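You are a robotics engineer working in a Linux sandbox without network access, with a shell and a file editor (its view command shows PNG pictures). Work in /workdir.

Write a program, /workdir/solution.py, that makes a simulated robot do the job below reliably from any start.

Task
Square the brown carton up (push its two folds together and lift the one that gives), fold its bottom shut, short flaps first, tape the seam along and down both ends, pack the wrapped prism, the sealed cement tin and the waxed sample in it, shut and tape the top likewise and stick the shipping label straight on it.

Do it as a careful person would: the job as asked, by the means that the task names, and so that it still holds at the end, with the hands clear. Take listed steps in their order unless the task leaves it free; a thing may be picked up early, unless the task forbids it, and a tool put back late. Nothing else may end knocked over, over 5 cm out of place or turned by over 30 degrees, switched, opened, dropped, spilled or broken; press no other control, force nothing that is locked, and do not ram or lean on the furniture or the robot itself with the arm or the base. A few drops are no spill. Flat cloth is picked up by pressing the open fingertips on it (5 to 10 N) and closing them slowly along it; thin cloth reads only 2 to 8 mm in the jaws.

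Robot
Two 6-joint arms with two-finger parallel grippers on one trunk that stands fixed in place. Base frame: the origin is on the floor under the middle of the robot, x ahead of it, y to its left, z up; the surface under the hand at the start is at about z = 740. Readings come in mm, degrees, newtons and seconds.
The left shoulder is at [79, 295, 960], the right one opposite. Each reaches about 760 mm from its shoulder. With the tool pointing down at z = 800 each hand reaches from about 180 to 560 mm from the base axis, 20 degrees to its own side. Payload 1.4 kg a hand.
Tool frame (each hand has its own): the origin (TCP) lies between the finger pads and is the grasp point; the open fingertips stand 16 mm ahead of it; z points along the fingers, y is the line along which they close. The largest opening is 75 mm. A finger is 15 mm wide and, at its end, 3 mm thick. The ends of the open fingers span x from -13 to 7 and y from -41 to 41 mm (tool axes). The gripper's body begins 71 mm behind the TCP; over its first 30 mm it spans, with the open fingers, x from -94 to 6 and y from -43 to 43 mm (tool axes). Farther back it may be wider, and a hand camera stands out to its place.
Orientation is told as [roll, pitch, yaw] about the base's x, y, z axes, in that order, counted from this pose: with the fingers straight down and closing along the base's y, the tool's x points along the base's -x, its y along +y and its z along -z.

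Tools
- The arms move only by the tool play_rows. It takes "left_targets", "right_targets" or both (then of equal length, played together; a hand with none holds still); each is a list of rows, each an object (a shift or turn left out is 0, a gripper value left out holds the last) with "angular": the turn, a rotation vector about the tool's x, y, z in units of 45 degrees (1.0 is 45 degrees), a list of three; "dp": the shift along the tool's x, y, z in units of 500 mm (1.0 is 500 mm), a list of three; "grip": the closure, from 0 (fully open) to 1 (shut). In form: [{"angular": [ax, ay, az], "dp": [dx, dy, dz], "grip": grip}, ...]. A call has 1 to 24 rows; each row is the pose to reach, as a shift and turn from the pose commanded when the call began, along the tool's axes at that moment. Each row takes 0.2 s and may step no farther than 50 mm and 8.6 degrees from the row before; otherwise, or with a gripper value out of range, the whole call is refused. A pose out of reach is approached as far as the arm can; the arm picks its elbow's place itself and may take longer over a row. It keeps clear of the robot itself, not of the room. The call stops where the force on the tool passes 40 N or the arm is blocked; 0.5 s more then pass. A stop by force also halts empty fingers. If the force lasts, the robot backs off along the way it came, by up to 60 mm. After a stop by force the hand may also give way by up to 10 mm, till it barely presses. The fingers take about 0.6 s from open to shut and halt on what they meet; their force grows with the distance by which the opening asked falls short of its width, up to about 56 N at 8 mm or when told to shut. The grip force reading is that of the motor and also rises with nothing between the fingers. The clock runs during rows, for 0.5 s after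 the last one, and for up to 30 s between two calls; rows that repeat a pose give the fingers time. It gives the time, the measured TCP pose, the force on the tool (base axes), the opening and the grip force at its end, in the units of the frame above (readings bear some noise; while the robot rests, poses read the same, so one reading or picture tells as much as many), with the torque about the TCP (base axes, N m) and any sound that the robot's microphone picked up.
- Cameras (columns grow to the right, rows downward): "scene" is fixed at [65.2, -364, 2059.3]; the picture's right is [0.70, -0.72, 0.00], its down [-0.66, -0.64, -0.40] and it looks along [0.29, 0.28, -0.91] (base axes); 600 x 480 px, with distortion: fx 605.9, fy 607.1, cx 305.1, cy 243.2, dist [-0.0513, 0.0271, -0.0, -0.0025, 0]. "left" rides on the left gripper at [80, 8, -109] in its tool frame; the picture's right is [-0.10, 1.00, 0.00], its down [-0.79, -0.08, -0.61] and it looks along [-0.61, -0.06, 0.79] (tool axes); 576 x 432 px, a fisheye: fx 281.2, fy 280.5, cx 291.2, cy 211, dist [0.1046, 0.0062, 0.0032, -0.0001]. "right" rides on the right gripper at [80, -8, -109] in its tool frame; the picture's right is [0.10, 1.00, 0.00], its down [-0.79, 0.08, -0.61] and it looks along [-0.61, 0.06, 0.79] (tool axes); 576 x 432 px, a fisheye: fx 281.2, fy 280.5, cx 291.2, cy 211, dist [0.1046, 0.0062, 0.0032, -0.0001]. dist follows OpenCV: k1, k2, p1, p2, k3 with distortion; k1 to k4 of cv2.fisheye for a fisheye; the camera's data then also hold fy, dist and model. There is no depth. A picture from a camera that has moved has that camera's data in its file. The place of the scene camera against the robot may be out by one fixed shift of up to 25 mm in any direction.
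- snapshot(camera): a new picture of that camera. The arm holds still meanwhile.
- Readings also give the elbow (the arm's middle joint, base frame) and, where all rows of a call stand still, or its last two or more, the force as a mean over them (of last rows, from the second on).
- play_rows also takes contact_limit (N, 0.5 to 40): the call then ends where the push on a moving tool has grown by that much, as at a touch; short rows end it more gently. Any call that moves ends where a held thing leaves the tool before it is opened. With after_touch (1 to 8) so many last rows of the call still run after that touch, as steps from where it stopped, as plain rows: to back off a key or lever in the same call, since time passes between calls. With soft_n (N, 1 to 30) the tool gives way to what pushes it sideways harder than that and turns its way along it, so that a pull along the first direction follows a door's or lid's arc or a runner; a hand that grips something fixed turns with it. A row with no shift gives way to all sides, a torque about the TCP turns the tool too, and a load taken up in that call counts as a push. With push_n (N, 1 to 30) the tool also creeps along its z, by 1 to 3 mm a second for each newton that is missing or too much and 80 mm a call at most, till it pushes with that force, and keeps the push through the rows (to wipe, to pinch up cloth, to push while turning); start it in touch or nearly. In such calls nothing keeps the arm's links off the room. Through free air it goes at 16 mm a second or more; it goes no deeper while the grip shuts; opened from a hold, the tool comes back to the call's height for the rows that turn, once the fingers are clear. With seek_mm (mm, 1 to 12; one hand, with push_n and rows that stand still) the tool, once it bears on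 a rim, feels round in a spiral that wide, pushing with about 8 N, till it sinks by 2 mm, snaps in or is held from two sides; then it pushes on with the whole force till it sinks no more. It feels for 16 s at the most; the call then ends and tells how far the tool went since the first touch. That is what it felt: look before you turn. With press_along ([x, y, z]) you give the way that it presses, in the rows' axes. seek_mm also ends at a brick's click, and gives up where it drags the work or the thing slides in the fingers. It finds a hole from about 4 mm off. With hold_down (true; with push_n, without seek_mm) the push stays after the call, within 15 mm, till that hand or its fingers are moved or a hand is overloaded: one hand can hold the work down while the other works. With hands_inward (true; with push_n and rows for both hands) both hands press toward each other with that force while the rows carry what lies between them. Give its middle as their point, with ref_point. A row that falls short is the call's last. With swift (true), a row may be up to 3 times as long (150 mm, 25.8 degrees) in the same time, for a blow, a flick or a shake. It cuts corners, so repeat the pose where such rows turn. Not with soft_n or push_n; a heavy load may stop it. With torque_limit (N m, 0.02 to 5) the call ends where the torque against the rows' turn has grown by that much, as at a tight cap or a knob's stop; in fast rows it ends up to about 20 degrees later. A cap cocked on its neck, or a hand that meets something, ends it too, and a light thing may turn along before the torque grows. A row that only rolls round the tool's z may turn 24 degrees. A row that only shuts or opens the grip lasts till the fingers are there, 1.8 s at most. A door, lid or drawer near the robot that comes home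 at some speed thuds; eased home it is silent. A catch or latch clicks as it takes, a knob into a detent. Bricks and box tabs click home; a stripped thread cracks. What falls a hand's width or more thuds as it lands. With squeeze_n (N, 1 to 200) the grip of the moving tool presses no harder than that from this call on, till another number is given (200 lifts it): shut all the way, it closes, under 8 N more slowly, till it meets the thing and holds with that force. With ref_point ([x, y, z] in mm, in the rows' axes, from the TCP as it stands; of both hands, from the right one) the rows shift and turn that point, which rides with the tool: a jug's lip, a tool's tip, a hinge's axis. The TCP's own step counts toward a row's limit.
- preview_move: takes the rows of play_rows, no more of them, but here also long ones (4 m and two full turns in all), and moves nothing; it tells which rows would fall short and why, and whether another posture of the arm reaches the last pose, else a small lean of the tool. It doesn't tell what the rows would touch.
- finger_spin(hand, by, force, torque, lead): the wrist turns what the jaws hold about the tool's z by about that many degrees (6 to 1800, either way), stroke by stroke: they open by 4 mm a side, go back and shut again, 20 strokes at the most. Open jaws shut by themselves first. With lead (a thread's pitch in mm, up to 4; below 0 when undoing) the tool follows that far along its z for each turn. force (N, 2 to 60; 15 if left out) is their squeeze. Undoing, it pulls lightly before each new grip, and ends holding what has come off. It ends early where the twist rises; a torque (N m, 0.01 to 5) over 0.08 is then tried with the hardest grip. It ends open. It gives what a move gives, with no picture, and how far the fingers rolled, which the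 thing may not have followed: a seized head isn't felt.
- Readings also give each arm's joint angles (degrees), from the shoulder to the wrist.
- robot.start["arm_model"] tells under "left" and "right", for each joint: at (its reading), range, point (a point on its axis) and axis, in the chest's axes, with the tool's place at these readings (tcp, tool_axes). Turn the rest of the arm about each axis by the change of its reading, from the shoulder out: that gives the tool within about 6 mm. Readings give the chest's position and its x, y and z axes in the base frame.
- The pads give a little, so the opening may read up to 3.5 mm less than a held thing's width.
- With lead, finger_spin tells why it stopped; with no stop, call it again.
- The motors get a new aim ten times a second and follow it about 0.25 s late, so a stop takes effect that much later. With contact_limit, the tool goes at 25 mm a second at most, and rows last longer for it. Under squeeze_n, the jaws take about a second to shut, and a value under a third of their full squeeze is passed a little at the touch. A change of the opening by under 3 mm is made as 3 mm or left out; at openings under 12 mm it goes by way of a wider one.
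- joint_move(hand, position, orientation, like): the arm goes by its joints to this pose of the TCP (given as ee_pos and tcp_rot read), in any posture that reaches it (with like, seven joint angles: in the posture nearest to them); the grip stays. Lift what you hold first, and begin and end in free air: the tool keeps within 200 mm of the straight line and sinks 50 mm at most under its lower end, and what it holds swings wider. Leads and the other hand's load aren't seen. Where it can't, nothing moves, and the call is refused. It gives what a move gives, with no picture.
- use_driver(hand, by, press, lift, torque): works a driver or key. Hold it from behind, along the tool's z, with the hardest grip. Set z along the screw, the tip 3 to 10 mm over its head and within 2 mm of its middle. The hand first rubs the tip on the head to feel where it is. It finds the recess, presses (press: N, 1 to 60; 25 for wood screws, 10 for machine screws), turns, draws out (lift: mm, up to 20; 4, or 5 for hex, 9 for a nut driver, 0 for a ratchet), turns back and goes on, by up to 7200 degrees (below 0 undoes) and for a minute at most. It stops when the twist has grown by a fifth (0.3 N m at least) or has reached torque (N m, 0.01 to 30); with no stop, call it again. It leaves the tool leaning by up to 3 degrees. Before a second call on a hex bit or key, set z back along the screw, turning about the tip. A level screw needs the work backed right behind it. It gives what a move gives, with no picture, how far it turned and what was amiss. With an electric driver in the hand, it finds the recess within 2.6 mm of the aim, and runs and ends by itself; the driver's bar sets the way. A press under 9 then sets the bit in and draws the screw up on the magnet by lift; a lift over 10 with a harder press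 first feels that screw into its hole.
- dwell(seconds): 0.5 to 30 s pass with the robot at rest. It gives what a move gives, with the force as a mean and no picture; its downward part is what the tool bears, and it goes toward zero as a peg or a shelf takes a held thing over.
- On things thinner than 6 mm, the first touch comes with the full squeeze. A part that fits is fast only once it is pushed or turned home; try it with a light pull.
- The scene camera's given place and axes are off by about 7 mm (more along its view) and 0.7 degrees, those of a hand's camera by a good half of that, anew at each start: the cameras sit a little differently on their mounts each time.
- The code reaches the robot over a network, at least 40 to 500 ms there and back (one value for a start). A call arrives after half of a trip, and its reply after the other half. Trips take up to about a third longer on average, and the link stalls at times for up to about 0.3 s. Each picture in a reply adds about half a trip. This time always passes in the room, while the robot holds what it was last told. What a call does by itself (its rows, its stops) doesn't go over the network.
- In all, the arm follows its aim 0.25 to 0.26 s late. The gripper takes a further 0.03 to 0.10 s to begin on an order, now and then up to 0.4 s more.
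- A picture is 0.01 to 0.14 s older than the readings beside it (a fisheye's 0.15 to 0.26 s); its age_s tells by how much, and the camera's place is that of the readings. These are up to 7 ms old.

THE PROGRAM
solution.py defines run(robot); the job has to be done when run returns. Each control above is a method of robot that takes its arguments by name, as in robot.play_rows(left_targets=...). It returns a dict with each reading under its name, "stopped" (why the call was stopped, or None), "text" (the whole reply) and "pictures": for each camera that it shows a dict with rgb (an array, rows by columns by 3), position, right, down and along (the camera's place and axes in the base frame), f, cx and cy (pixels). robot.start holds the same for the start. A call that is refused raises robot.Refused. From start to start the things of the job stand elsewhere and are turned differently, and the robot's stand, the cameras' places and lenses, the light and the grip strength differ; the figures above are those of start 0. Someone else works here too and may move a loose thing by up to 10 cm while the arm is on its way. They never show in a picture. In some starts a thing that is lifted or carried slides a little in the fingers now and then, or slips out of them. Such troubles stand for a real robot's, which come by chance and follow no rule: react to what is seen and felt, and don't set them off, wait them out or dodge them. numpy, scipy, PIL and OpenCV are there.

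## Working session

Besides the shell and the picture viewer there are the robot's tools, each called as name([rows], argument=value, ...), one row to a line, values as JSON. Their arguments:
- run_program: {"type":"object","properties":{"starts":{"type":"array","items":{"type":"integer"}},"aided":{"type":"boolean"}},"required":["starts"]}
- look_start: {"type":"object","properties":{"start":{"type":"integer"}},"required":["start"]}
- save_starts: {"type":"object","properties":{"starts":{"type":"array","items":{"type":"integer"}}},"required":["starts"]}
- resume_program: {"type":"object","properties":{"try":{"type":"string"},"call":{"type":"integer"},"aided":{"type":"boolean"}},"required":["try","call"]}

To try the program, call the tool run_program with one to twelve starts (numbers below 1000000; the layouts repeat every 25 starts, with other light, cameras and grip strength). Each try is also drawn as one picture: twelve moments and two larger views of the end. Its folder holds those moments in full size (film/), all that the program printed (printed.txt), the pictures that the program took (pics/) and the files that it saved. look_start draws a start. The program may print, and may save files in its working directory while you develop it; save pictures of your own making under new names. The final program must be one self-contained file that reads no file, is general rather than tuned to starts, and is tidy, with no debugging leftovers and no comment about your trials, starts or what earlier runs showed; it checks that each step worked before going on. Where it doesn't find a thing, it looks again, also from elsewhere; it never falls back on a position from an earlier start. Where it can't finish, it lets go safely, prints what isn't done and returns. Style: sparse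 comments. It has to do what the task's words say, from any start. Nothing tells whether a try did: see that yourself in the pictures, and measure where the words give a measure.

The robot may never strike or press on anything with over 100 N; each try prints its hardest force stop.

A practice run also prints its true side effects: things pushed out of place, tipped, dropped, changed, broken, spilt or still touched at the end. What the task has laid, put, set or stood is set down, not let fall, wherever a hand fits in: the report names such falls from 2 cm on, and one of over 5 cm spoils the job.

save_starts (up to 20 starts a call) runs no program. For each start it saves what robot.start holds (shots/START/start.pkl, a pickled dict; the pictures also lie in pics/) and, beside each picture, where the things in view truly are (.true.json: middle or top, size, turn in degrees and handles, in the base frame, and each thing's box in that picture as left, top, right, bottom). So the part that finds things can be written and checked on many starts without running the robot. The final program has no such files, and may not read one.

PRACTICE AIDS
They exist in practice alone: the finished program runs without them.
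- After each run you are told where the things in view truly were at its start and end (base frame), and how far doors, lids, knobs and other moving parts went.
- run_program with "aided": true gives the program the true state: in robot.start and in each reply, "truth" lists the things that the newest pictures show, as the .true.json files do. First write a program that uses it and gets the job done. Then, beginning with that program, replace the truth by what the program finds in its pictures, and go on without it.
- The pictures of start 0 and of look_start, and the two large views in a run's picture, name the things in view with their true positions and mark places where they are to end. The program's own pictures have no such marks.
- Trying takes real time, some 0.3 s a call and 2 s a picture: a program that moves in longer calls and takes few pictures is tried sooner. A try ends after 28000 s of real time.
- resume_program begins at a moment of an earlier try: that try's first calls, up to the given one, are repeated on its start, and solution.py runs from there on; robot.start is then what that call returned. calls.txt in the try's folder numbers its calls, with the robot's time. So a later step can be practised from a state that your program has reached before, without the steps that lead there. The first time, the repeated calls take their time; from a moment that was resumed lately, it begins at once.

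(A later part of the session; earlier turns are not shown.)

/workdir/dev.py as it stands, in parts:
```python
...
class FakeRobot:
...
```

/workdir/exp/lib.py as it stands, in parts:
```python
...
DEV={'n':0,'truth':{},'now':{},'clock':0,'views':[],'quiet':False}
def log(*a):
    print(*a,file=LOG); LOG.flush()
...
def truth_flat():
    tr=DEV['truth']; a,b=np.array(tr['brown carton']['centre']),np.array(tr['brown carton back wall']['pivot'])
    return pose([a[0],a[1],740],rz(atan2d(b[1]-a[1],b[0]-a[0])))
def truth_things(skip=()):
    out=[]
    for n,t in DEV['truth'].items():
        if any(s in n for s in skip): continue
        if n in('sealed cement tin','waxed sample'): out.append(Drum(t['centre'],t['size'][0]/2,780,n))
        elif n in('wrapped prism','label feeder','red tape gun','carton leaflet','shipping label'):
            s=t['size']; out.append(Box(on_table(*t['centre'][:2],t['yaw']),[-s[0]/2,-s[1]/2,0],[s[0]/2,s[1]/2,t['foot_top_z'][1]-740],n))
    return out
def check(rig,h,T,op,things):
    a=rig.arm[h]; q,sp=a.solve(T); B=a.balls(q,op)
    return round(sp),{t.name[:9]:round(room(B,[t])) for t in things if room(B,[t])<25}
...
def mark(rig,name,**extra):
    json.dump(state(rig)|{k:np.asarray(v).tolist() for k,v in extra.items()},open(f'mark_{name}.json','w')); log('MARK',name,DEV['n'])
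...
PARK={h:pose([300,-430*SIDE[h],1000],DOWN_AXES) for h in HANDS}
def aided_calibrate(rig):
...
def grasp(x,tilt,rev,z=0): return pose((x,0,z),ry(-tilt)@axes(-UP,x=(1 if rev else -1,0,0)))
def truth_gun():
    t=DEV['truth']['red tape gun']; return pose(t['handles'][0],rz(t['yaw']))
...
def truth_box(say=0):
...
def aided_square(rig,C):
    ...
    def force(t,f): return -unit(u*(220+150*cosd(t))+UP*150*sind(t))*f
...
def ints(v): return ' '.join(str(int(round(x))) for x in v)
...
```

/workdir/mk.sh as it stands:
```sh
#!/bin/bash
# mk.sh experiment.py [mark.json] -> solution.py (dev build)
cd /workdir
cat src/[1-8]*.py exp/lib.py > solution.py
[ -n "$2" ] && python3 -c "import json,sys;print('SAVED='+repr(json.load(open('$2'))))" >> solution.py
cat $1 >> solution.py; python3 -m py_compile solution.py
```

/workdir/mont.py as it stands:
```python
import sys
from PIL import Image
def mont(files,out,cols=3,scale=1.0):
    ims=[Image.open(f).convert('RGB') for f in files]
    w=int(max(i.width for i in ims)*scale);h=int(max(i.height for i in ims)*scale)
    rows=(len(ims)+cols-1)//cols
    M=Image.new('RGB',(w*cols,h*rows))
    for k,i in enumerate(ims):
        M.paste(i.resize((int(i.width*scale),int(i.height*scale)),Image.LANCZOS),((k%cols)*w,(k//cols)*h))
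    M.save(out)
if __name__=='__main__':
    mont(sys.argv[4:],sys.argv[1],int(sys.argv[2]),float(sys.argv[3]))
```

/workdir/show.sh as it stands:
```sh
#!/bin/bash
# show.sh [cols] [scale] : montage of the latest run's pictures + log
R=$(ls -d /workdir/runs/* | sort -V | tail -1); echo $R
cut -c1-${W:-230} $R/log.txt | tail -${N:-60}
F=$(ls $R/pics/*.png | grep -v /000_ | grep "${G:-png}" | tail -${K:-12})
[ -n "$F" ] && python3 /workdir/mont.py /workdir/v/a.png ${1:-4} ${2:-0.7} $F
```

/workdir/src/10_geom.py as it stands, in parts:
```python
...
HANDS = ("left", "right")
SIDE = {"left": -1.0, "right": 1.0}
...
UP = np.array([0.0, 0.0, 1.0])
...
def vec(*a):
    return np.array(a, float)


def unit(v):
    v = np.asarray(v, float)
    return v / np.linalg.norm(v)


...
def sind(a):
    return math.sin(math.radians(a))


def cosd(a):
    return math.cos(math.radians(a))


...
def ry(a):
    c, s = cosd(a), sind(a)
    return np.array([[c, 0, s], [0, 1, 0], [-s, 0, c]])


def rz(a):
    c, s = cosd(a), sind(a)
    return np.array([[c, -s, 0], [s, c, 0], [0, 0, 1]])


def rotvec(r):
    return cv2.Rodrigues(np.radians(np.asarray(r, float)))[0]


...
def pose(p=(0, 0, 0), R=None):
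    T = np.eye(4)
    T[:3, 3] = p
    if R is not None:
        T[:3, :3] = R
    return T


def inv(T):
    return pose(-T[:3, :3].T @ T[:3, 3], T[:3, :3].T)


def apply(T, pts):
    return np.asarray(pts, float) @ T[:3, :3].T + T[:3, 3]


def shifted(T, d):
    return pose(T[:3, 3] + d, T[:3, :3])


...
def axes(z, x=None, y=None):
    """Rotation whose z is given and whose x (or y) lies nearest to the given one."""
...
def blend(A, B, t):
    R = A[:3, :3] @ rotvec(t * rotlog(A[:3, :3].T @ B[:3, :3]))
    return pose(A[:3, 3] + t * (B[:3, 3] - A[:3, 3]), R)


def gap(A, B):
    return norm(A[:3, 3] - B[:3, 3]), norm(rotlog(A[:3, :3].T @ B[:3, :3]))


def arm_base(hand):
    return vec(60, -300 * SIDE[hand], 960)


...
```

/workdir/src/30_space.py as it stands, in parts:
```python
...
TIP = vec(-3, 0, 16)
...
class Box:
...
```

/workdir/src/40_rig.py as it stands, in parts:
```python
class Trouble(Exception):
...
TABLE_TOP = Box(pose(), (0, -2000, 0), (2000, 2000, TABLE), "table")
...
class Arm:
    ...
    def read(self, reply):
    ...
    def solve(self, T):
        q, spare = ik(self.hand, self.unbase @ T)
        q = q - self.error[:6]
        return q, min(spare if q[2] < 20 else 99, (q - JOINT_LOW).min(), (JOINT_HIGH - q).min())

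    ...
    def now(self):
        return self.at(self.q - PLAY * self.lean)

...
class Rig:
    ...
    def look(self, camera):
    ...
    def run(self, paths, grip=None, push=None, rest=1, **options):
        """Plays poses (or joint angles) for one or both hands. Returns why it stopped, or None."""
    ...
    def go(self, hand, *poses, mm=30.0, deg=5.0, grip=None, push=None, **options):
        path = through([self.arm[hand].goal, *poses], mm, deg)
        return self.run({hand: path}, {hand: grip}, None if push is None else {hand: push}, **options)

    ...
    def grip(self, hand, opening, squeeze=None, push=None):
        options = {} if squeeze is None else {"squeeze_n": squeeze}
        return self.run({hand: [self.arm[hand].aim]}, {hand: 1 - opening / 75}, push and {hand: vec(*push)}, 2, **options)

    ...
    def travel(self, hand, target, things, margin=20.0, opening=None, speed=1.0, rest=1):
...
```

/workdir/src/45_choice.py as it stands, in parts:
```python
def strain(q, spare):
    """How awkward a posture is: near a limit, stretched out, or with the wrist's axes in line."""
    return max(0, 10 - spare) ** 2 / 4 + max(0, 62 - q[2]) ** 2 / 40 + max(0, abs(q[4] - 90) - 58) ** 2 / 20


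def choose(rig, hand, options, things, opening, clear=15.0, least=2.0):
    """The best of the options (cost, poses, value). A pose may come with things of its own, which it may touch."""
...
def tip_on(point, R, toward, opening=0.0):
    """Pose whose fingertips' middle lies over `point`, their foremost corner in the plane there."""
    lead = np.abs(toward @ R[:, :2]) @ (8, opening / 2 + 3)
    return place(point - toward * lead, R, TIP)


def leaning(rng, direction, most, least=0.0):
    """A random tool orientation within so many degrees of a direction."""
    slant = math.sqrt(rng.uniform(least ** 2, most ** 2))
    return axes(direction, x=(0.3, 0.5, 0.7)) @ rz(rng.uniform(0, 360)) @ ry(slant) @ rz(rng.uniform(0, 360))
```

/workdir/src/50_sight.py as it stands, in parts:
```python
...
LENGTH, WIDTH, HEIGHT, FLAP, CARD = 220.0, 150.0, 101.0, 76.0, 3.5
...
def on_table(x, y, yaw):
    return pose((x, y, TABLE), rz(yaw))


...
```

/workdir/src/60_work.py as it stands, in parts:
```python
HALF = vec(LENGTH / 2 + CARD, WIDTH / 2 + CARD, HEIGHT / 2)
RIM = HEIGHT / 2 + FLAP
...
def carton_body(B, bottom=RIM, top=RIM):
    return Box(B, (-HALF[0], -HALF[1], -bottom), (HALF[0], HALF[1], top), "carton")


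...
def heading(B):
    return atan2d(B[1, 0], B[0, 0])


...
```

```bash
cd /workdir && cat > exp/e19.py <<'E'
def main(rig):
    DEV['quiet']=True; rig.look('scene'); things=truth_things(); tan=lambda a:sind(a)/cosd(a)
    def P(h,y,off): return shifted(tip_on(apply(B,(SIDE[h]*HALF[0]-y*cosd(th),y,0)),RR[h],-SIDE[h]*u),u*SIDE[h]*off)
    def play(steps):
        rig.run({h:[P(h,y0+y-SIDE[h]*13,off) for y,off,f in steps] for h in HANDS},push={h:[-SIDE[h]*u*s[2] for s in steps] for h in HANDS},rest=2)
    def see():
        rig.look('scene'); B=truth_box(); return B,float(truth_box(1).split()[-1]),[apply(inv(B)@rig.arm[h].now,TIP)[1] for h in HANDS]
    y0=-35
    for fv,dn,roll in ((15,0,0),(15,6,0),(15,12,0),(15,18,0),(15,24,0),(25,0,0),(33,0,0),(25,10,0),(12,15,90),(8,25,90),(8,33,90),(12,15,-90),(10,25,-90),(15,0,180),(25,0,180)):
        B,th,_=see(); u,v=B[:3,0],B[:3,2]
        RR={h:axes(-SIDE[h]*u+v*tan(fv)-UP*tan(dn),x=-v)@rz(roll*SIDE[h]) for h in HANDS}
        ck=[check(rig,h,P(h,y0+14-SIDE[h]*13,0),0,things) for h in HANDS]
        for h,c in zip(HANDS,ck):
            if c[0]<0 or min(list(c[1].values())+[9])<3: RR[h]=axes(-SIDE[h]*u+v*.3,x=-v)
        for h in HANDS: rig.travel(h,P(h,y0,15),things+[carton_body(B)],opening=0)
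        play([(0,15,0),(0,8,0),(0,2,0),(0,-2,0),(0,-2,3),(0,-2,6)]); B1,t1,a=see()
        N=[np.degrees(np.arcsin((rig.arm[h].now[:3,:3].T@B1[:3,:3]@vec(sind(t1),cosd(t1),0)*-SIDE[h])[:2])) for h in HANDS]
        play([(7,-2,6),(14,-2,6)]); B2,t2,b=see()
        log(fv,dn,roll,'th',t1,t2,*[f"| {h[0]} n {ints(N[k])} y {a[k]:.0f} slid {b[k]-a[k]:.0f} F {ints(rig.arm[h].force[1:])}" for k,h in enumerate(HANDS)])
        play([(0,-2,6),(0,-2,3),(0,-2,0),(0,8,0),(0,25,0)])
E
./mk.sh exp/e19.py runs/036_start28/mark_over.json
```

```text
(no output)
```

resume_program(try="036_start28", call=63, aided=true)

```text
start 28: the program ran to its end; ended at 160 s after 12 calls; force stops 0; side effects: ship label feed is still touched; picture: runs/050_start28/film.png
truly, at the start (base frame, mm): brown carton middle [462.0, -30.0, 742.0], turned -95.0 degrees; wrapped prism middle [276.0, 168.0, 760.0], turned 108.0 degrees; brown carton inside top [418.0, -26.0, 818.0], turned -95.0 degrees; sealed cement tin middle [375.0, 173.0, 760.0], turned 152.0 degrees; waxed sample middle [329.0, 332.0, 760.0], turned 135.0 degrees; shipping label middle [459.0, 256.0, 815.0], turned -72.0 degrees; brown carton front bottom flap middle [373.0, -22.0, 742.0], turned to 0.0 degrees (shut 90.0, open 0.0); brown carton left bottom flap middle [381.0, 13.0, 748.0], turned to 0.0 degrees (shut 90.0, open 0.0); brown carton back bottom flap middle [359.0, -171.0, 751.0], turned to 0.0 degrees (shut 90.0, open 0.0); label feeder middle [484.0, 264.0, 777.0], turned -72.0 degrees; brown carton left wall middle [465.0, 5.0, 748.0], turned to 2.0 degrees (shut 90.0, open 0.0); brown carton back wall middle [448.0, -180.0, 751.0], turned to 178.0 degrees (shut 90.0, open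 0.0); brown carton left top flap middle [550.0, -4.0, 748.0], turned to 0.0 degrees (shut 90.0, open 0.0); brown carton front top flap middle [550.0, -39.0, 742.0], turned to 0.0 degrees (shut 90.0, open 0.0); brown carton back top flap middle [536.0, -188.0, 751.0], turned to 0.0 degrees (shut 90.0, open 0.0)
truly, at the end (base frame, mm): brown carton middle [466.0, -7.0, 742.0], turned -96.0 degrees; wrapped prism middle [276.0, 168.0, 760.0], turned 108.0 degrees; sealed cement tin middle [375.0, 173.0, 760.0], turned 152.0 degrees; waxed sample middle [329.0, 332.0, 760.0], turned 135.0 degrees; shipping label middle [459.0, 256.0, 815.0], turned -72.0 degrees; brown carton left wall middle [476.0, 92.0, 818.0], turned to 80.7 degrees (shut 90.0, open 0.0); brown carton right wall middle [453.0, -130.0, 817.0], turned to 80.7 degrees (shut 90.0, open 0.0); brown carton left bottom flap middle [391.0, 101.0, 818.0], turned to 0.6 degrees (shut 90.0, open 0.0); brown carton left top flap middle [560.0, 83.0, 818.0], turned to 1.3 degrees (shut 90.0, open 0.0); brown carton right bottom flap middle [369.0, -121.0, 817.0], turned to -0.0 degrees (shut 90.0, open 0.0); brown carton right top flap middle [538.0, -139.0, 817.0], turned to -0.0 degrees (shut 90.0, open 0.0); brown carton back wall middle [463.0, -31.0, 894.0], turned to 99.3 degrees (shut 90.0, open 0.0); label feeder middle [484.0, 264.0, 777.0], turned -72.0 degrees; brown carton back bottom flap middle [375.0, -22.0, 894.0], turned to 0.0 degrees (shut 90.0, open 0.0); brown carton back top flap middle [552.0, -40.0, 894.0], turned to 0.0 degrees (shut 90.0, open 0.0); brown carton front bottom flap middle [377.0, 2.0, 742.0], turned to 0.6 degrees (shut 90.0, open 0.0)
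truly, parts that move: brown carton front bottom flap turns from 90 (shut) to 0 (open) degrees: 0 at the start, 0 to 0.6 on the way, 0.6 at the end; brown carton left bottom flap turns from 90 (shut) to 0 (open) degrees: 0 at the start, 0 to 0.6 on the way, 0.6 at the end; brown carton back bottom flap turns from 90 (shut) to 0 (open) degrees: 0 at the start, 0 to 0 on the way, 0 at the end; brown carton left wall turns from 90 (shut) to 0 (open) degrees: 2 at the start, 2 to 86.6 on the way, 80.7 at the end; brown carton back wall turns from 90 (shut) to 0 (open) degrees: 178 at the start, 93.4 to 178 on the way, 99.3 at the end; brown carton left top flap turns from 90 (shut) to 0 (open) degrees: 0 at the start, 0 to 1.3 on the way, 1.3 at the end; brown carton front top flap turns from 90 (shut) to 0 (open) degrees: 0 at the start, 0 to 0 on the way, 0 at the end; brown carton back top flap turns from 90 (shut) to 0 (open) degrees: 0 at the start, 0 to 0 on the way, 0 at the end
```

```bash
cd /workdir && ./show.sh 2>/dev/null
```

```text
/workdir/runs/050_start28
67 t146 l [476 119 857] e[5.4 3 2.7]/1.5 F[-1 0 1] o0.0 g35 ['the left forearm leant on something, up to 9 N']
68 t150 r [ 601 -228 914] e[-4.9 -0.4 -7.6]/1.9 F[ 0 -0 1] o0.0 g39 ['the left forearm leant on something, up to 5 N']
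69 t153 r [ 440 -174 841] e[-3.4 -0.8 -6.3]/3.1 F[ 1 -1 1] o0.0 g39 ['the left forearm leant on something, up to 4 N']
!! spare right -2.3 [ -6.8  57.3 122.7 -90.3  15.4  88.9]
70 t156 l [477 107 858] e[ 8.2 6.7 17.2]/2.5 F[-1 4 3] o0.0 g35 | r [ 442 -149 866] e[-2.1 8 2.5]/1.4 F[ 0 -3 -1] o0.0 g39 ['the left forearm leant on something, up to 19 N']
!! spare right -3.6 [ -4.   60.3 121.4 -91.6  18.2  88.5]
72 t158 l [476 106 857] e[ 7.4 4.7 30.3]/2.6 F[-5 2 7] o0.0 g35 | r [ 443 -149 845] e[-1.2 7.6 -1.8]/1.7 F[-1 -1 2] o0.0 g39 ['the left forearm leant on something, up to 35 N', 'hardest press of base, trunk or arm so far: 32 N']
15 0 0 th 86.6 86.5 | l n 19 3 y -40 slid 1 F 2 7 | r n 15 3 y -47 slid 21 F -1 2
!! spare right -2.5 [ -8.3  57.4 122.6 -90.5  13.8  89.1]
74 t160 l [477 124 860] e[ 5.2 -2.6 18.7]/2.8 F[-2 -1 2] o0.0 g35 | r [ 441 -183 863] e[-0.8 1 0.6]/1.9 F[-1 -0 1] o0.0 g39 ['the left forearm leant on something, up to 38 N', 'hardest press of base, trunk or arm so far: 34 N']
Traceback (most recent call last):
  File "solution.py", line 1045, in run
    try: main(rig)
         ~~~~^^^^^
  File "solution.py", line 1155, in main
    for h in HANDS: rig.travel(h,P(h,y0,15),things+[carton_body(B)],opening=0)
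                    ~~~~~~~~~~^^^^^^^^^^^^^^^^^^^^^^^^^^^^^^^^^^^^^^^^^^^^^^^^
  File "solution.py", line 664, in travel
    raise Trouble(f"no free way for the {hand} hand")
<run_path>.Trouble: no free way for the left hand
```

```bash
cd /workdir && cat > exp/e19.py <<'E'
def main(rig):
    DEV['quiet']=True; rig.look('scene'); TH=truth_things(); B=truth_box(); u,v=B[:3,0],B[:3,2]
    S=lambda off:tip_on(apply(B,(HALF[0]+5+off,-60,0)),axes(-u-UP*.7,x=UP),-u,75)
    log(check(rig,'right',S(0),75,TH)); rig.travel('right',S(20),TH+[carton_body(B)],opening=75); rig.go('right',S(-3),mm=5)
    h='left'; a=rig.arm[h]; sg=1
    def see():
        rig.look('scene'); B=truth_box(); return B,float(truth_box(1).split()[-1]),apply(inv(B)@a.now,TIP)
    for way in (0,45,90,135,180):
        out=[]
        for lean in (10,16,22,28,35):
            B,th,_=see(); sg=-sg; d=B[:3,2]*sg; p0=apply(B,(-70,-76.75*sind(th)-1.7,-5)); r=unit((p0-arm_base(h))*(1,1,0))
            opts=[axes(-UP,x=rz(k)@-r)@rotvec(unit(np.cross(vec(cosd(way),m*sind(way),0),UP))*lean) for k in range(-100,101,20) for m in(1,-1)]
            R=min(opts,key=lambda R:strain(*a.solve(tip_on(p0+UP*15,R,-UP))))
            P=lambda s,z:tip_on(p0+UP*z+d*s,R,-UP)
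            if a.solve(P(0,15))[1]<0: out.append('-'); continue
            rig.travel(h,P(0,18),TH+[carton_body(B)],opening=0); rig.run({h:[P(0,z) for z in(12,6,2,0,0,0)]},push={h:[UP*0]*4+[-UP*2,-UP*4]},rest=1)
            p=see()[2]; rig.go(h,P(14,0),mm=5,push=-UP*4,rest=2); _,th,q=see()
            out.append(f"{lean}: s{(q-p)[2]*sg:.0f} F{a.force@d:.0f}/{a.force[2]:.0f} th{th:.0f}")
            rig.run({h:[P(6,0),P(6,10),P(0,25)]})
        log(way,' | '.join(out))
E
./mk.sh exp/e19.py runs/036_start28/mark_over.json
```

```text
(no output)
```

resume_program(try="036_start28", call=63, aided=true)

```text
start 28: the program ran to its end; ended at 360 s after 180 calls; force stops 0; side effects: none; picture: runs/051_start28/film.png
truly, at the start (base frame, mm): brown carton middle [462.0, -30.0, 742.0], turned -95.0 degrees; wrapped prism middle [276.0, 168.0, 760.0], turned 108.0 degrees; brown carton inside top [418.0, -26.0, 818.0], turned -95.0 degrees; sealed cement tin middle [375.0, 173.0, 760.0], turned 152.0 degrees; waxed sample middle [329.0, 332.0, 760.0], turned 135.0 degrees; shipping label middle [459.0, 256.0, 815.0], turned -72.0 degrees; brown carton front bottom flap middle [373.0, -22.0, 742.0], turned to 0.0 degrees (shut 90.0, open 0.0); brown carton left bottom flap middle [381.0, 13.0, 748.0], turned to 0.0 degrees (shut 90.0, open 0.0); brown carton back bottom flap middle [359.0, -171.0, 751.0], turned to 0.0 degrees (shut 90.0, open 0.0); label feeder middle [484.0, 264.0, 777.0], turned -72.0 degrees; brown carton left wall middle [465.0, 5.0, 748.0], turned to 2.0 degrees (shut 90.0, open 0.0); brown carton back wall middle [448.0, -180.0, 751.0], turned to 178.0 degrees (shut 90.0, open 0.0); brown carton left top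 flap middle [550.0, -4.0, 748.0], turned to 0.0 degrees (shut 90.0, open 0.0); brown carton front top flap middle [550.0, -39.0, 742.0], turned to 0.0 degrees (shut 90.0, open 0.0); brown carton back top flap middle [536.0, -188.0, 751.0], turned to 0.0 degrees (shut 90.0, open 0.0)
truly, at the end (base frame, mm): brown carton middle [464.0, 50.0, 742.0], turned -84.0 degrees; wrapped prism middle [276.0, 168.0, 760.0], turned 108.0 degrees; sealed cement tin middle [375.0, 178.0, 760.0], turned 150.0 degrees; waxed sample middle [329.0, 332.0, 760.0], turned 135.0 degrees; shipping label middle [459.0, 256.0, 815.0], turned -72.0 degrees; brown carton right wall middle [480.0, -105.0, 803.0], turned to 53.7 degrees (shut 90.0, open 0.0); brown carton back wall middle [473.0, -38.0, 867.0], turned to 126.3 degrees (shut 90.0, open 0.0); brown carton left wall middle [457.0, 117.0, 805.0], turned to 53.7 degrees (shut 90.0, open 0.0); brown carton right bottom flap middle [395.0, -113.0, 803.0], turned to -0.0 degrees (shut 90.0, open 0.0); brown carton back bottom flap middle [385.0, -47.0, 867.0], turned to 0.0 degrees (shut 90.0, open 0.0); brown carton left bottom flap middle [373.0, 108.0, 805.0], turned to 0.7 degrees (shut 90.0, open 0.0); brown carton back top flap middle [561.0, -29.0, 866.0], turned to 0.0 degrees (shut 90.0, open 0.0); brown carton left top flap middle [542.0, 125.0, 805.0], turned to 1.2 degrees (shut 90.0, open 0.0); brown carton right top flap middle [564.0, -96.0, 803.0], turned to -0.0 degrees (shut 90.0, open 0.0); brown carton front bottom flap middle [376.0, 41.0, 743.0], turned to 1.2 degrees (shut 90.0, open 0.0); label feeder middle [484.0, 264.0, 777.0], turned -72.0 degrees
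truly, parts that move: brown carton front bottom flap turns from 90 (shut) to 0 (open) degrees: 0 at the start, 0 to 1.3 on the way, 1.2 at the end; brown carton left bottom flap turns from 90 (shut) to 0 (open) degrees: 0 at the start, 0 to 0.7 on the way, 0.7 at the end; brown carton back bottom flap turns from 90 (shut) to 0 (open) degrees: 0 at the start, 0 to 0 on the way, 0 at the end; brown carton left wall turns from 90 (shut) to 0 (open) degrees: 2 at the start, 2 to 85.7 on the way, 53.7 at the end; brown carton back wall turns from 90 (shut) to 0 (open) degrees: 178 at the start, 94.3 to 178 on the way, 126.3 at the end; brown carton left top flap turns from 90 (shut) to 0 (open) degrees: 0 at the start, 0 to 1.3 on the way, 1.2 at the end; brown carton front top flap turns from 90 (shut) to 0 (open) degrees: 0 at the start, 0 to 0.4 on the way, 0.4 at the end; brown carton back top flap turns from 90 (shut) to 0 (open) degrees: 0 at the start, 0 to 0 on the way, 0 at the end
```

```bash
cd /workdir && ./show.sh 2>/dev/null
```

```text
/workdir/runs/051_start28
(28, {})
0 10: s0 F-5/5 th86 | 16: s0 F-5/3 th85 | 22: s0 F-5/4 th85 | 28: s1 F-6/3 th85 | 35: s0 F-5/3 th85
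45 10: s0 F-6/4 th85 | 16: s0 F-5/4 th85 | 22: s1 F-5/3 th84 | 28: s1 F-4/3 th84 | 35: s1 F-5/4 th84
90 10: s0 F-4/3 th84 | 16: s0 F-4/4 th83 | 22: s-0 F-4/3 th82 | 28: s1 F-4/4 th81 | 35: s-0 F-3/3 th81
135 10: s-0 F-4/2 th79 | 16: s0 F-4/3 th78 | 22: s0 F-5/4 th76 | 28: s-0 F-3/3 th74 | 35: s0 F-4/3 th70
180 10: s1 F-5/2 th65 | 16: s1 F-5/0 th61 | 22: s1 F-4/1 th56 | 28: s4 F-3/1 th53 | 35: s5 F-3/1 th50
```

```bash
cd /workdir
cat >> src/60_work.py <<'E'


def drag_flat(rig, C, goal, things, press=5.0):
    """Slides the flat carton with a fingertip of each hand pressed on it."""
    holds = {}
    for h in HANDS:
        def hold(spot, R, t, z=0.0):
            T = blend(C, goal, t)
            return tip_on(apply(T, spot) + UP * z, T[:3, :3] @ R, -UP)

        def options():
            for _ in range(500):
                spot = vec(75 + SIDE[h] * rig.rng.uniform(90, 150), rig.rng.uniform(-95, 0), 9)
                R = leaning(rig.rng, -UP, 42)
                way = functools.partial(hold, spot, R)
                yield (190 - abs(spot[0] - 75) - spot[1] / 3) / 10 + 8 * (1 + R[2, 2]), [way(0, 30), way(0), way(1), way(1, 30)], way
        holds[h] = choose(rig, h, options(), things, 0)[1]
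        if holds[h] is None:
            raise Trouble("the flat carton is out of reach")
    for h in HANDS:
        rig.travel(h, holds[h](0, 30), things + [flat_body(C)], opening=0)
    n = math.ceil(max(gap(holds[h](0), holds[h](1))[0] for h in HANDS) / 10)
    steps = ([(0, z, 0, 0) for z in (20, 12, 6, 2, 0)] + [(0, 0, 0.5, 0), (0, 0, 1, 0), (0, 0, 1, 0.5)]
             + [(k / n, 0, 1, 1) for k in range(n + 1)] + [(1, 0, 1, 1), (1, 0, 1, 0.5), (1, 0, 1, 0), (1, 0, 0.5, 0), (1, 0, 0, 0), (1, 12, 0, 0), (1, 30, 0, 0)])

    def force(h, t, down, ahead):
        way = unit((holds[h](t + 0.01) - holds[h](t))[:3, 3])
        return -UP * press * down + way * 0.5 * press * ahead
    rig.run({h: [holds[h](t, z) for t, z, _, _ in steps] for h in HANDS},
            push={h: [force(h, t, *f) for t, _, *f in steps] for h in HANDS})


def flat_body(C):
    return Box(C, (-LENGTH / 2, -RIM, 0), (LENGTH / 2 + WIDTH, RIM, 13), "carton")
E
cat >> exp/lib.py <<'E'
def aided_turn_gun(rig,xy,yaw):
    h='right'; TH=truth_things(); G=truth_gun(); G2=pose((*xy,G[2,3]),rz(yaw))
    N=choose(rig,h,[(t/3,[shifted(G@g,UP*60),G@g,G2@g,shifted(G2@g,UP*60)],g) for t in(0,15,30,40) for g in[grasp(18-t*.5,t,0,-4)]],[],60)[1]
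    rig.travel(h,shifted(G@N,UP*60),TH,opening=60); rig.go(h,G@N,mm=12); rig.grip(h,0)
    rig.go(h,shifted(G2@N,UP*2),mm=10,deg=4); rig.grip(h,60); rig.go(h,shifted(G2@N,UP*60)); rig.look(h)
def park(rig,TH):
    for h in HANDS: rig.travel(h,PARK[h],TH,opening=75)
E
cat > exp/e16.py <<'E'
def main(rig):
    C=aided_calibrate(rig); DEV['quiet']=True
    aided_turn_gun(rig,(380,-620),50)
    drag_flat(rig,C,on_table(430,-70,-90),truth_things()); park(rig,truth_things()+[flat_body(C)]); rig.look('scene'); C=truth_flat(); log(C[:3,3],heading(C))
    aided_square(rig,C); mark(rig,'over')
E
./mk.sh exp/e16.py
```

```text
(no output)
```

run_program(starts=[20], aided=true)

```text
start 20: the program ran to its end; ended at 66 s after 32 calls; force stops 0; side effects: none; picture: runs/052_start20/film.png
truly, at the start (base frame, mm): brown carton middle [463.0, -23.0, 742.0], turned -74.0 degrees; wrapped prism middle [385.0, 274.0, 760.0], turned -79.0 degrees; brown carton inside top [420.0, -35.0, 818.0], turned -74.0 degrees; sealed cement tin middle [476.0, 202.0, 760.0], turned -155.0 degrees; waxed sample middle [526.0, 292.0, 760.0], turned -165.0 degrees; shipping label middle [624.0, 200.0, 815.0], turned -95.0 degrees; brown carton left bottom flap middle [371.0, -13.0, 748.0], turned to 0.0 degrees (shut 90.0, open 0.0); brown carton front bottom flap middle [377.0, -48.0, 742.0], turned to 0.0 degrees (shut 90.0, open 0.0); brown carton left wall middle [453.0, 11.0, 748.0], turned to 2.0 degrees (shut 90.0, open 0.0); brown carton back bottom flap middle [419.0, -191.0, 751.0], turned to 0.0 degrees (shut 90.0, open 0.0); brown carton back wall middle [505.0, -167.0, 751.0], turned to 178.0 degrees (shut 90.0, open 0.0); brown carton left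 top flap middle [534.0, 35.0, 748.0], turned to 0.0 degrees (shut 90.0, open 0.0); brown carton front top flap middle [548.0, 2.0, 742.0], turned to 0.0 degrees (shut 90.0, open 0.0); label feeder middle [650.0, 198.0, 777.0], turned -95.0 degrees; brown carton back top flap middle [590.0, -142.0, 751.0], turned to 0.0 degrees (shut 90.0, open 0.0)
truly, at the end (base frame, mm): brown carton middle [463.0, -23.0, 742.0], turned -74.0 degrees; wrapped prism middle [385.0, 274.0, 760.0], turned -79.0 degrees; brown carton inside top [420.0, -35.0, 818.0], turned -74.0 degrees; sealed cement tin middle [476.0, 202.0, 760.0], turned -155.0 degrees; waxed sample middle [526.0, 292.0, 760.0], turned -165.0 degrees; shipping label middle [624.0, 200.0, 815.0], turned -95.0 degrees; brown carton back bottom flap middle [419.0, -191.0, 751.0], turned to 0.0 degrees (shut 90.0, open 0.0); brown carton back wall middle [505.0, -167.0, 751.0], turned to 178.0 degrees (shut 90.0, open 0.0)
truly, parts that move: brown carton left bottom flap turns from 90 (shut) to 0 (open) degrees: 0 at the start, 0 to 0 on the way, 0 at the end; brown carton front bottom flap turns from 90 (shut) to 0 (open) degrees: 0 at the start, 0 to 0 on the way, 0 at the end; brown carton left wall turns from 90 (shut) to 0 (open) degrees: 2 at the start, 2 to 2 on the way, 2 at the end; brown carton back bottom flap turns from 90 (shut) to 0 (open) degrees: 0 at the start, 0 to 0 on the way, 0 at the end; brown carton back wall turns from 90 (shut) to 0 (open) degrees: 178 at the start, 178 to 178 on the way, 178 at the end; brown carton left top flap turns from 90 (shut) to 0 (open) degrees: 0 at the start, 0 to 0 on the way, 0 at the end; brown carton front top flap turns from 90 (shut) to 0 (open)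 degrees: 0 at the start, 0 to 0 on the way, 0 at the end; brown carton back top flap turns from 90 (shut) to 0 (open) degrees: 0 at the start, 0 to 0 on the way, 0 at the end
```

```bash
cd /workdir && N=8 ./show.sh 2>/dev/null
```

```text
/workdir/runs/052_start20
  File "solution.py", line 1183, in main
    aided_turn_gun(rig,(380,-620),50)
    ~~~~~~~~~~~~~~^^^^^^^^^^^^^^^^^^^
  File "solution.py", line 1177, in aided_turn_gun
    rig.travel(h,shifted(G@N,UP*60),TH,opening=60); rig.go(h,G@N,mm=12); rig.grip(h,0)
                         ~^~
ValueError: matmul: Input operand 1 does not have enough dimensions (has 0, gufunc core with signature (n?,k),(k,m?)->(n?,m?) requires 1)
```

```bash
cd /workdir && cat > exp/z.py <<'E'
exec(open('/workdir/dev.py').read())
def grasp(x,tilt,rev,z=0): return pose((x,0,z),ry(-tilt)@axes(-UP,x=(1 if rev else -1,0,0)))
rig=Rig(FakeRobot(20)); a=rig.arm['right']
G=pose((618,-452,769),rz(6)); G2=pose((380,-620,769),rz(50))
for t in (0,15,30,40,50):
    g=grasp(18-t*.5,t,0,-4); print(t,[(round(a.solve(T)[1]),a.solve(T)[0].round()) for T in (shifted(G@g,UP*60),G2@g)])
E
python3 exp/z.py
```

```text
0 [(-110, array([-13.,  80.,  14.,  86.,  90., -19.])), (31, array([-37.,  52.,  79.,  49.,  90., -87.]))]
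15 [(-45, array([-15.,  79.,  14.,  73.,  85., -20.])), (24, array([-44.,  52.,  78.,  51.,  75., -94.]))]
30 [(32, array([-17.,  62.,  47.,  42.,  79., -20.])), (16, array([ -50.,   55.,   73.,   57.,   61., -102.]))]
40 [(57, array([-18.,  51.,  72.,  19.,  75., -19.])), (10, array([ -54.,   60.,   67.,   65.,   51., -108.]))]
50 [(69, array([-20.,  46.,  88.,  -1.,  71., -17.])), (1, array([ -58.,   67.,   57.,   76.,   43., -117.]))]
```

```bash
cd /workdir && sed -i 's/G@g,G2@g,shifted/G@g,blend(G,G2,.5)@g,G2@g,shifted/' exp/lib.py && ./mk.sh exp/e16.py
```

```text
(no output)
```

run_program(starts=[20], aided=true)

```text
start 20: the program ran to its end; ended at 146 s after 69 calls; force stops 0; side effects: none; picture: runs/053_start20/film.png
truly, at the start (base frame, mm): brown carton middle [463.0, -23.0, 742.0], turned -74.0 degrees; wrapped prism middle [385.0, 274.0, 760.0], turned -79.0 degrees; brown carton inside top [420.0, -35.0, 818.0], turned -74.0 degrees; sealed cement tin middle [476.0, 202.0, 760.0], turned -155.0 degrees; waxed sample middle [526.0, 292.0, 760.0], turned -165.0 degrees; shipping label middle [624.0, 200.0, 815.0], turned -95.0 degrees; brown carton left bottom flap middle [371.0, -13.0, 748.0], turned to 0.0 degrees (shut 90.0, open 0.0); brown carton front bottom flap middle [377.0, -48.0, 742.0], turned to 0.0 degrees (shut 90.0, open 0.0); brown carton left wall middle [453.0, 11.0, 748.0], turned to 2.0 degrees (shut 90.0, open 0.0); brown carton back bottom flap middle [419.0, -191.0, 751.0], turned to 0.0 degrees (shut 90.0, open 0.0); brown carton back wall middle [505.0, -167.0, 751.0], turned to 178.0 degrees (shut 90.0, open 0.0); brown carton left top flap middle [534.0, 35.0, 748.0], turned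 to 0.0 degrees (shut 90.0, open 0.0); brown carton front top flap middle [548.0, 2.0, 742.0], turned to 0.0 degrees (shut 90.0, open 0.0); label feeder middle [650.0, 198.0, 777.0], turned -95.0 degrees; brown carton back top flap middle [590.0, -142.0, 751.0], turned to 0.0 degrees (shut 90.0, open 0.0)
truly, at the end (base frame, mm): brown carton middle [438.0, -59.0, 742.0], turned -92.0 degrees; wrapped prism middle [385.0, 274.0, 760.0], turned -79.0 degrees; brown carton inside top [394.0, -57.0, 818.0], turned -92.0 degrees; sealed cement tin middle [476.0, 202.0, 760.0], turned -155.0 degrees; waxed sample middle [526.0, 292.0, 760.0], turned -165.0 degrees; shipping label middle [624.0, 200.0, 815.0], turned -95.0 degrees; brown carton right wall middle [434.0, -177.0, 818.0], turned to 85.4 degrees (shut 90.0, open 0.0); brown carton right top flap middle [519.0, -180.0, 818.0], turned to -0.0 degrees (shut 90.0, open 0.0); brown carton right bottom flap middle [349.0, -173.0, 818.0], turned to -0.0 degrees (shut 90.0, open 0.0); brown carton back wall middle [438.0, -71.0, 895.0], turned to 94.6 degrees (shut 90.0, open 0.0); brown carton left bottom flap middle [358.0, 50.0, 819.0], turned to 0.0 degrees (shut 90.0, open 0.0); brown carton back top flap middle [527.0, -75.0, 895.0], turned to 0.0 degrees (shut 90.0, open 0.0); brown carton back bottom flap middle [349.0, -67.0, 895.0], turned to 0.0 degrees (shut 90.0, open 0.0); brown carton left wall middle [443.0, 47.0, 819.0], turned to 85.4 degrees (shut 90.0, open 0.0); brown carton left top flap middle [527.0, 42.0, 819.0], turned to 1.2 degrees (shut 90.0, open 0.0); brown carton front top flap middle [527.0, -63.0, 742.0], turned to 0.0 degrees (shut 90.0, open 0.0)
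truly, parts that move: brown carton left bottom flap turns from 90 (shut) to 0 (open) degrees: 0 at the start, 0 to 0 on the way, 0 at the end; brown carton front bottom flap turns from 90 (shut) to 0 (open) degrees: 0 at the start, 0 to 0.1 on the way, 0.1 at the end; brown carton left wall turns from 90 (shut) to 0 (open) degrees: 2 at the start, 2 to 135 on the way, 85.4 at the end; brown carton back bottom flap turns from 90 (shut) to 0 (open) degrees: 0 at the start, 0 to 0 on the way, 0 at the end; brown carton back wall turns from 90 (shut) to 0 (open) degrees: 178 at the start, 45 to 178 on the way, 94.6 at the end; brown carton left top flap turns from 90 (shut) to 0 (open) degrees: 0 at the start, 0 to 1.6 on the way, 1.2 at the end; brown carton front top flap turns from 90 (shut) to 0 (open) degrees: 0 at the start, 0 to 0 on the way, 0 at the end; brown carton back top flap turns from 90 (shut) to 0 (open) degrees: 0 at the start, 0 to 0 on the way, 0 at the end
```

```bash
cd /workdir && N=8 ./show.sh 2>/dev/null
```

```text
/workdir/runs/053_start20
3 t4 l [ 301 430 1000] e[ 0.7 -0.4 -0.1]/0.3 F[-3 -1 -1] o74.9 g0 | r [ 299 -430 1000] e[-1.1 0.3 -0.5]/0.4 F[-2 2 -1] o74.9 g0 
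4 snap scene Kb=0 Kw=178 [463.0, -23.0, 742.0] -74.0 0
res 0.491788035832991 [array([ 0.3,  0.5,  0.2,  5.1, -1.9, -1.6,  1.4,  2.4, -0.1,  0.3, -0.3,  0.2,  2.4,  0.1, -3.1, -0.7,  0.4, -0. ]), array([-0.7,  0.5,  0.3, -1.1, -0.8, -1. , -1.3,  0.4,  1.2, -0.1, -0. , -0.1, -3.1,  1.6,
[439. -71. 740.] -91.32197565953699
opened at 18
box [441.1   0.3 796.6] yaw -92.7 spin -90.0 tip 0.5 th 135.0
box [438.2 -65.  818.5] yaw -92.3 spin -90.0 tip -0.2 th 85.4
MARK over 69
```

```bash
cd /workdir && cat > exp/e19.py <<'E'
def main(rig):
    DEV['quiet']=True; rig.look('scene'); things=truth_things(); tan=lambda a:sind(a)/cosd(a)
    def P(h,y,off): return shifted(tip_on(apply(B,(SIDE[h]*HALF[0]-y*cosd(th),y,0)),RR[h],-SIDE[h]*u),u*SIDE[h]*off)
    def play(steps):
        rig.run({h:[P(h,y0+y-SIDE[h]*13,off) for y,off,f in steps] for h in HANDS},push={h:[-SIDE[h]*u*s[2] for s in steps] for h in HANDS},rest=2)
    def see():
        rig.look('scene'); B=truth_box(); return B,float(truth_box(1).split()[-1]),[apply(inv(B)@rig.arm[h].now,TIP)[1] for h in HANDS]
    y0=-30
    for fv,dn,roll in ((15,4,0),(15,9,0),(15,14,0),(15,19,0),(15,24,0),(4,12,0),(4,20,0),(25,6,0),(33,8,0),(12,15,90),(8,25,90),(8,33,90),(12,15,-90),(10,25,-90),(18,4,180),(25,6,180)):
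        B,th,_=see(); u,v=B[:3,0],B[:3,2]
        RR={h:axes(-SIDE[h]*u+v*tan(fv)-UP*tan(dn),x=-v)@rz(roll*SIDE[h]) for h in HANDS}
        def bad(h): c=check(rig,h,P(h,y0+14-SIDE[h]*13,0),0,things+[TABLE_TOP]); return c[0]<0 or min(list(c[1].values())+[9])<3
        for h in HANDS:
            if bad(h): RR[h]=axes(-SIDE[h]*u+v*.2-UP*.15,x=-v)
        if any(bad(h) for h in HANDS): log(fv,dn,roll,'skip'); continue
        for h in HANDS: rig.travel(h,P(h,y0,15),things+[carton_body(B)],opening=0)
        play([(0,15,0),(0,8,0),(0,2,0),(0,-2,0),(0,-2,3),(0,-2,7)]); B1,t1,a=see()
        N=[np.degrees(np.arcsin((rig.arm[h].now[:3,:3].T@B1[:3,:3]@vec(sind(t1),cosd(t1),0)*-SIDE[h])[:2])) for h in HANDS]
        play([(7,-2,7),(14,-2,7)]); B2,t2,b=see()
        log(fv,dn,roll,'th',t1,t2,*[f"| {h[0]} n {ints(N[k])} y {a[k]:.0f} slid {b[k]-a[k]:.0f} F {ints(rig.arm[h].force[1:])}" for k,h in enumerate(HANDS)])
        play([(0,-2,6),(0,-2,3),(0,-2,0),(0,8,0),(0,25,0)])
E
./mk.sh exp/e19.py runs/053_start20/mark_over.json
```

```text
(no output)
```

resume_program(try="053_start20", call=69, aided=true)

```text
start 20: the program ran to its end; ended at 226 s after 73 calls; force stops 0; side effects: none; picture: runs/054_start20/film.png
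truly, at the start (base frame, mm): brown carton middle [463.0, -23.0, 742.0], turned -74.0 degrees; wrapped prism middle [385.0, 274.0, 760.0], turned -79.0 degrees; brown carton inside top [420.0, -35.0, 818.0], turned -74.0 degrees; sealed cement tin middle [476.0, 202.0, 760.0], turned -155.0 degrees; waxed sample middle [526.0, 292.0, 760.0], turned -165.0 degrees; shipping label middle [624.0, 200.0, 815.0], turned -95.0 degrees; brown carton left bottom flap middle [371.0, -13.0, 748.0], turned to 0.0 degrees (shut 90.0, open 0.0); brown carton front bottom flap middle [377.0, -48.0, 742.0], turned to 0.0 degrees (shut 90.0, open 0.0); brown carton left wall middle [453.0, 11.0, 748.0], turned to 2.0 degrees (shut 90.0, open 0.0); brown carton back bottom flap middle [419.0, -191.0, 751.0], turned to 0.0 degrees (shut 90.0, open 0.0); brown carton back wall middle [505.0, -167.0, 751.0], turned to 178.0 degrees (shut 90.0, open 0.0); brown carton left top flap middle [534.0, 35.0, 748.0], turned to 0.0 degrees (shut 90.0, open 0.0); brown carton front top flap middle [548.0, 2.0, 742.0], turned to 0.0 degrees (shut 90.0, open 0.0); label feeder middle [650.0, 198.0, 777.0], turned -95.0 degrees; brown carton back top flap middle [590.0, -142.0, 751.0], turned to 0.0 degrees (shut 90.0, open 0.0)
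truly, at the end (base frame, mm): brown carton middle [453.0, -188.0, 742.0], turned -82.0 degrees; wrapped prism middle [385.0, 274.0, 760.0], turned -79.0 degrees; brown carton inside top [409.0, -194.0, 818.0], turned -82.0 degrees; sealed cement tin middle [476.0, 202.0, 760.0], turned -155.0 degrees; waxed sample middle [526.0, 292.0, 760.0], turned -165.0 degrees; shipping label middle [624.0, 200.0, 815.0], turned -95.0 degrees; brown carton right wall middle [469.0, -305.0, 818.0], turned to 85.4 degrees (shut 90.0, open 0.0); brown carton left wall middle [439.0, -83.0, 819.0], turned to 85.4 degrees (shut 90.0, open 0.0); brown carton right bottom flap middle [385.0, -316.0, 818.0], turned to 0.0 degrees (shut 90.0, open 0.0); brown carton left bottom flap middle [355.0, -95.0, 819.0], turned to 0.0 degrees (shut 90.0, open 0.0); brown carton left top flap middle [523.0, -73.0, 819.0], turned to 1.2 degrees (shut 90.0, open 0.0); brown carton right top flap middle [553.0, -293.0, 818.0], turned to 0.0 degrees (shut 90.0, open 0.0); brown carton back wall middle [455.0, -200.0, 895.0], turned to 94.6 degrees (shut 90.0, open 0.0); brown carton back bottom flap middle [367.0, -212.0, 895.0], turned to 0.1 degrees (shut 90.0, open 0.0); brown carton back top flap middle [543.0, -188.0, 895.0], turned to 0.1 degrees (shut 90.0, open 0.0); red tape gun middle [436.0, -540.0, 769.0], turned 50.0 degrees
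truly, parts that move: brown carton left bottom flap turns from 90 (shut) to 0 (open) degrees: 0 at the start, 0 to 0 on the way, 0 at the end; brown carton front bottom flap turns from 90 (shut) to 0 (open) degrees: 0 at the start, 0 to 0.2 on the way, 0.2 at the end; brown carton left wall turns from 90 (shut) to 0 (open) degrees: 2 at the start, 2 to 135 on the way, 85.4 at the end; brown carton back bottom flap turns from 90 (shut) to 0 (open) degrees: 0 at the start, 0 to 0.1 on the way, 0.1 at the end; brown carton back wall turns from 90 (shut) to 0 (open) degrees: 178 at the start, 45 to 178 on the way, 94.6 at the end; brown carton left top flap turns from 90 (shut) to 0 (open) degrees: 0 at the start, 0 to 1.6 on the way, 1.2 at the end; brown carton front top flap turns from 90 (shut) to 0 (open) degrees: 0 at the start, 0 to 0.1 on the way, 0.1 at the end; brown carton back top flap turns from 90 (shut) to 0 (open) degrees: 0 at the start, 0 to 0.1 on the way, 0.1 at the end
```

```bash
cd /workdir && ./show.sh 2>/dev/null
```

```text
/workdir/runs/054_start20
15 4 0 th 100.1 103.1 | l n 11 -20 y -17 slid 5 F 7 4 | r n 15 -7 y -39 slid 2 F -5 5
15 9 0 th 102.5 113.4 | l n 13 -22 y -16 slid 4 F 5 2 | r n 15 -3 y -42 slid 3 F -3 3
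15 14 0 th 106.3 112.5 | l n 13 -31 y -13 slid 2 F 5 2 | r n 14 -3 y -41 slid 2 F -5 2
15 19 0 th 86.5 86.5 | l n 14 -18 y -19 slid 18 F 7 2 | r n 13 20 y -29 slid 19 F -6 1
15 24 0 th 85.8 85.8 | l n 13 -23 y -20 slid 15 F 7 1 | r n 12 25 y -26 slid 14 F -6 1
4 12 0 skip
!! spare right -5.4 [-20.7  63.6  63.   93.4  26.8 -42.9]
4 20 0 th 85.0 85.0 | l n 3 -18 y -19 slid 16 F 7 2 | r n 4 22 y -28 slid 20 F -7 1
!! spare right -8.6 [-21.9  65.2  60.   96.6  27.6 -44.9]
25 6 0 th 102.1 110.9 | l n 9 -22 y -16 slid 2 F 6 3 | r n 26 -7 y -42 slid 2 F -3 2
33 8 0 th 87.5 91.2 | l n 11 -6 y -19 slid 1 F 11 5 | r n 33 10 y -39 slid 1 F -8 4
12 15 90 skip
8 25 90 skip
8 33 90 skip
12 15 -90 skip
10 25 -90 skip
18 4 180 skip
25 6 180 skip
```

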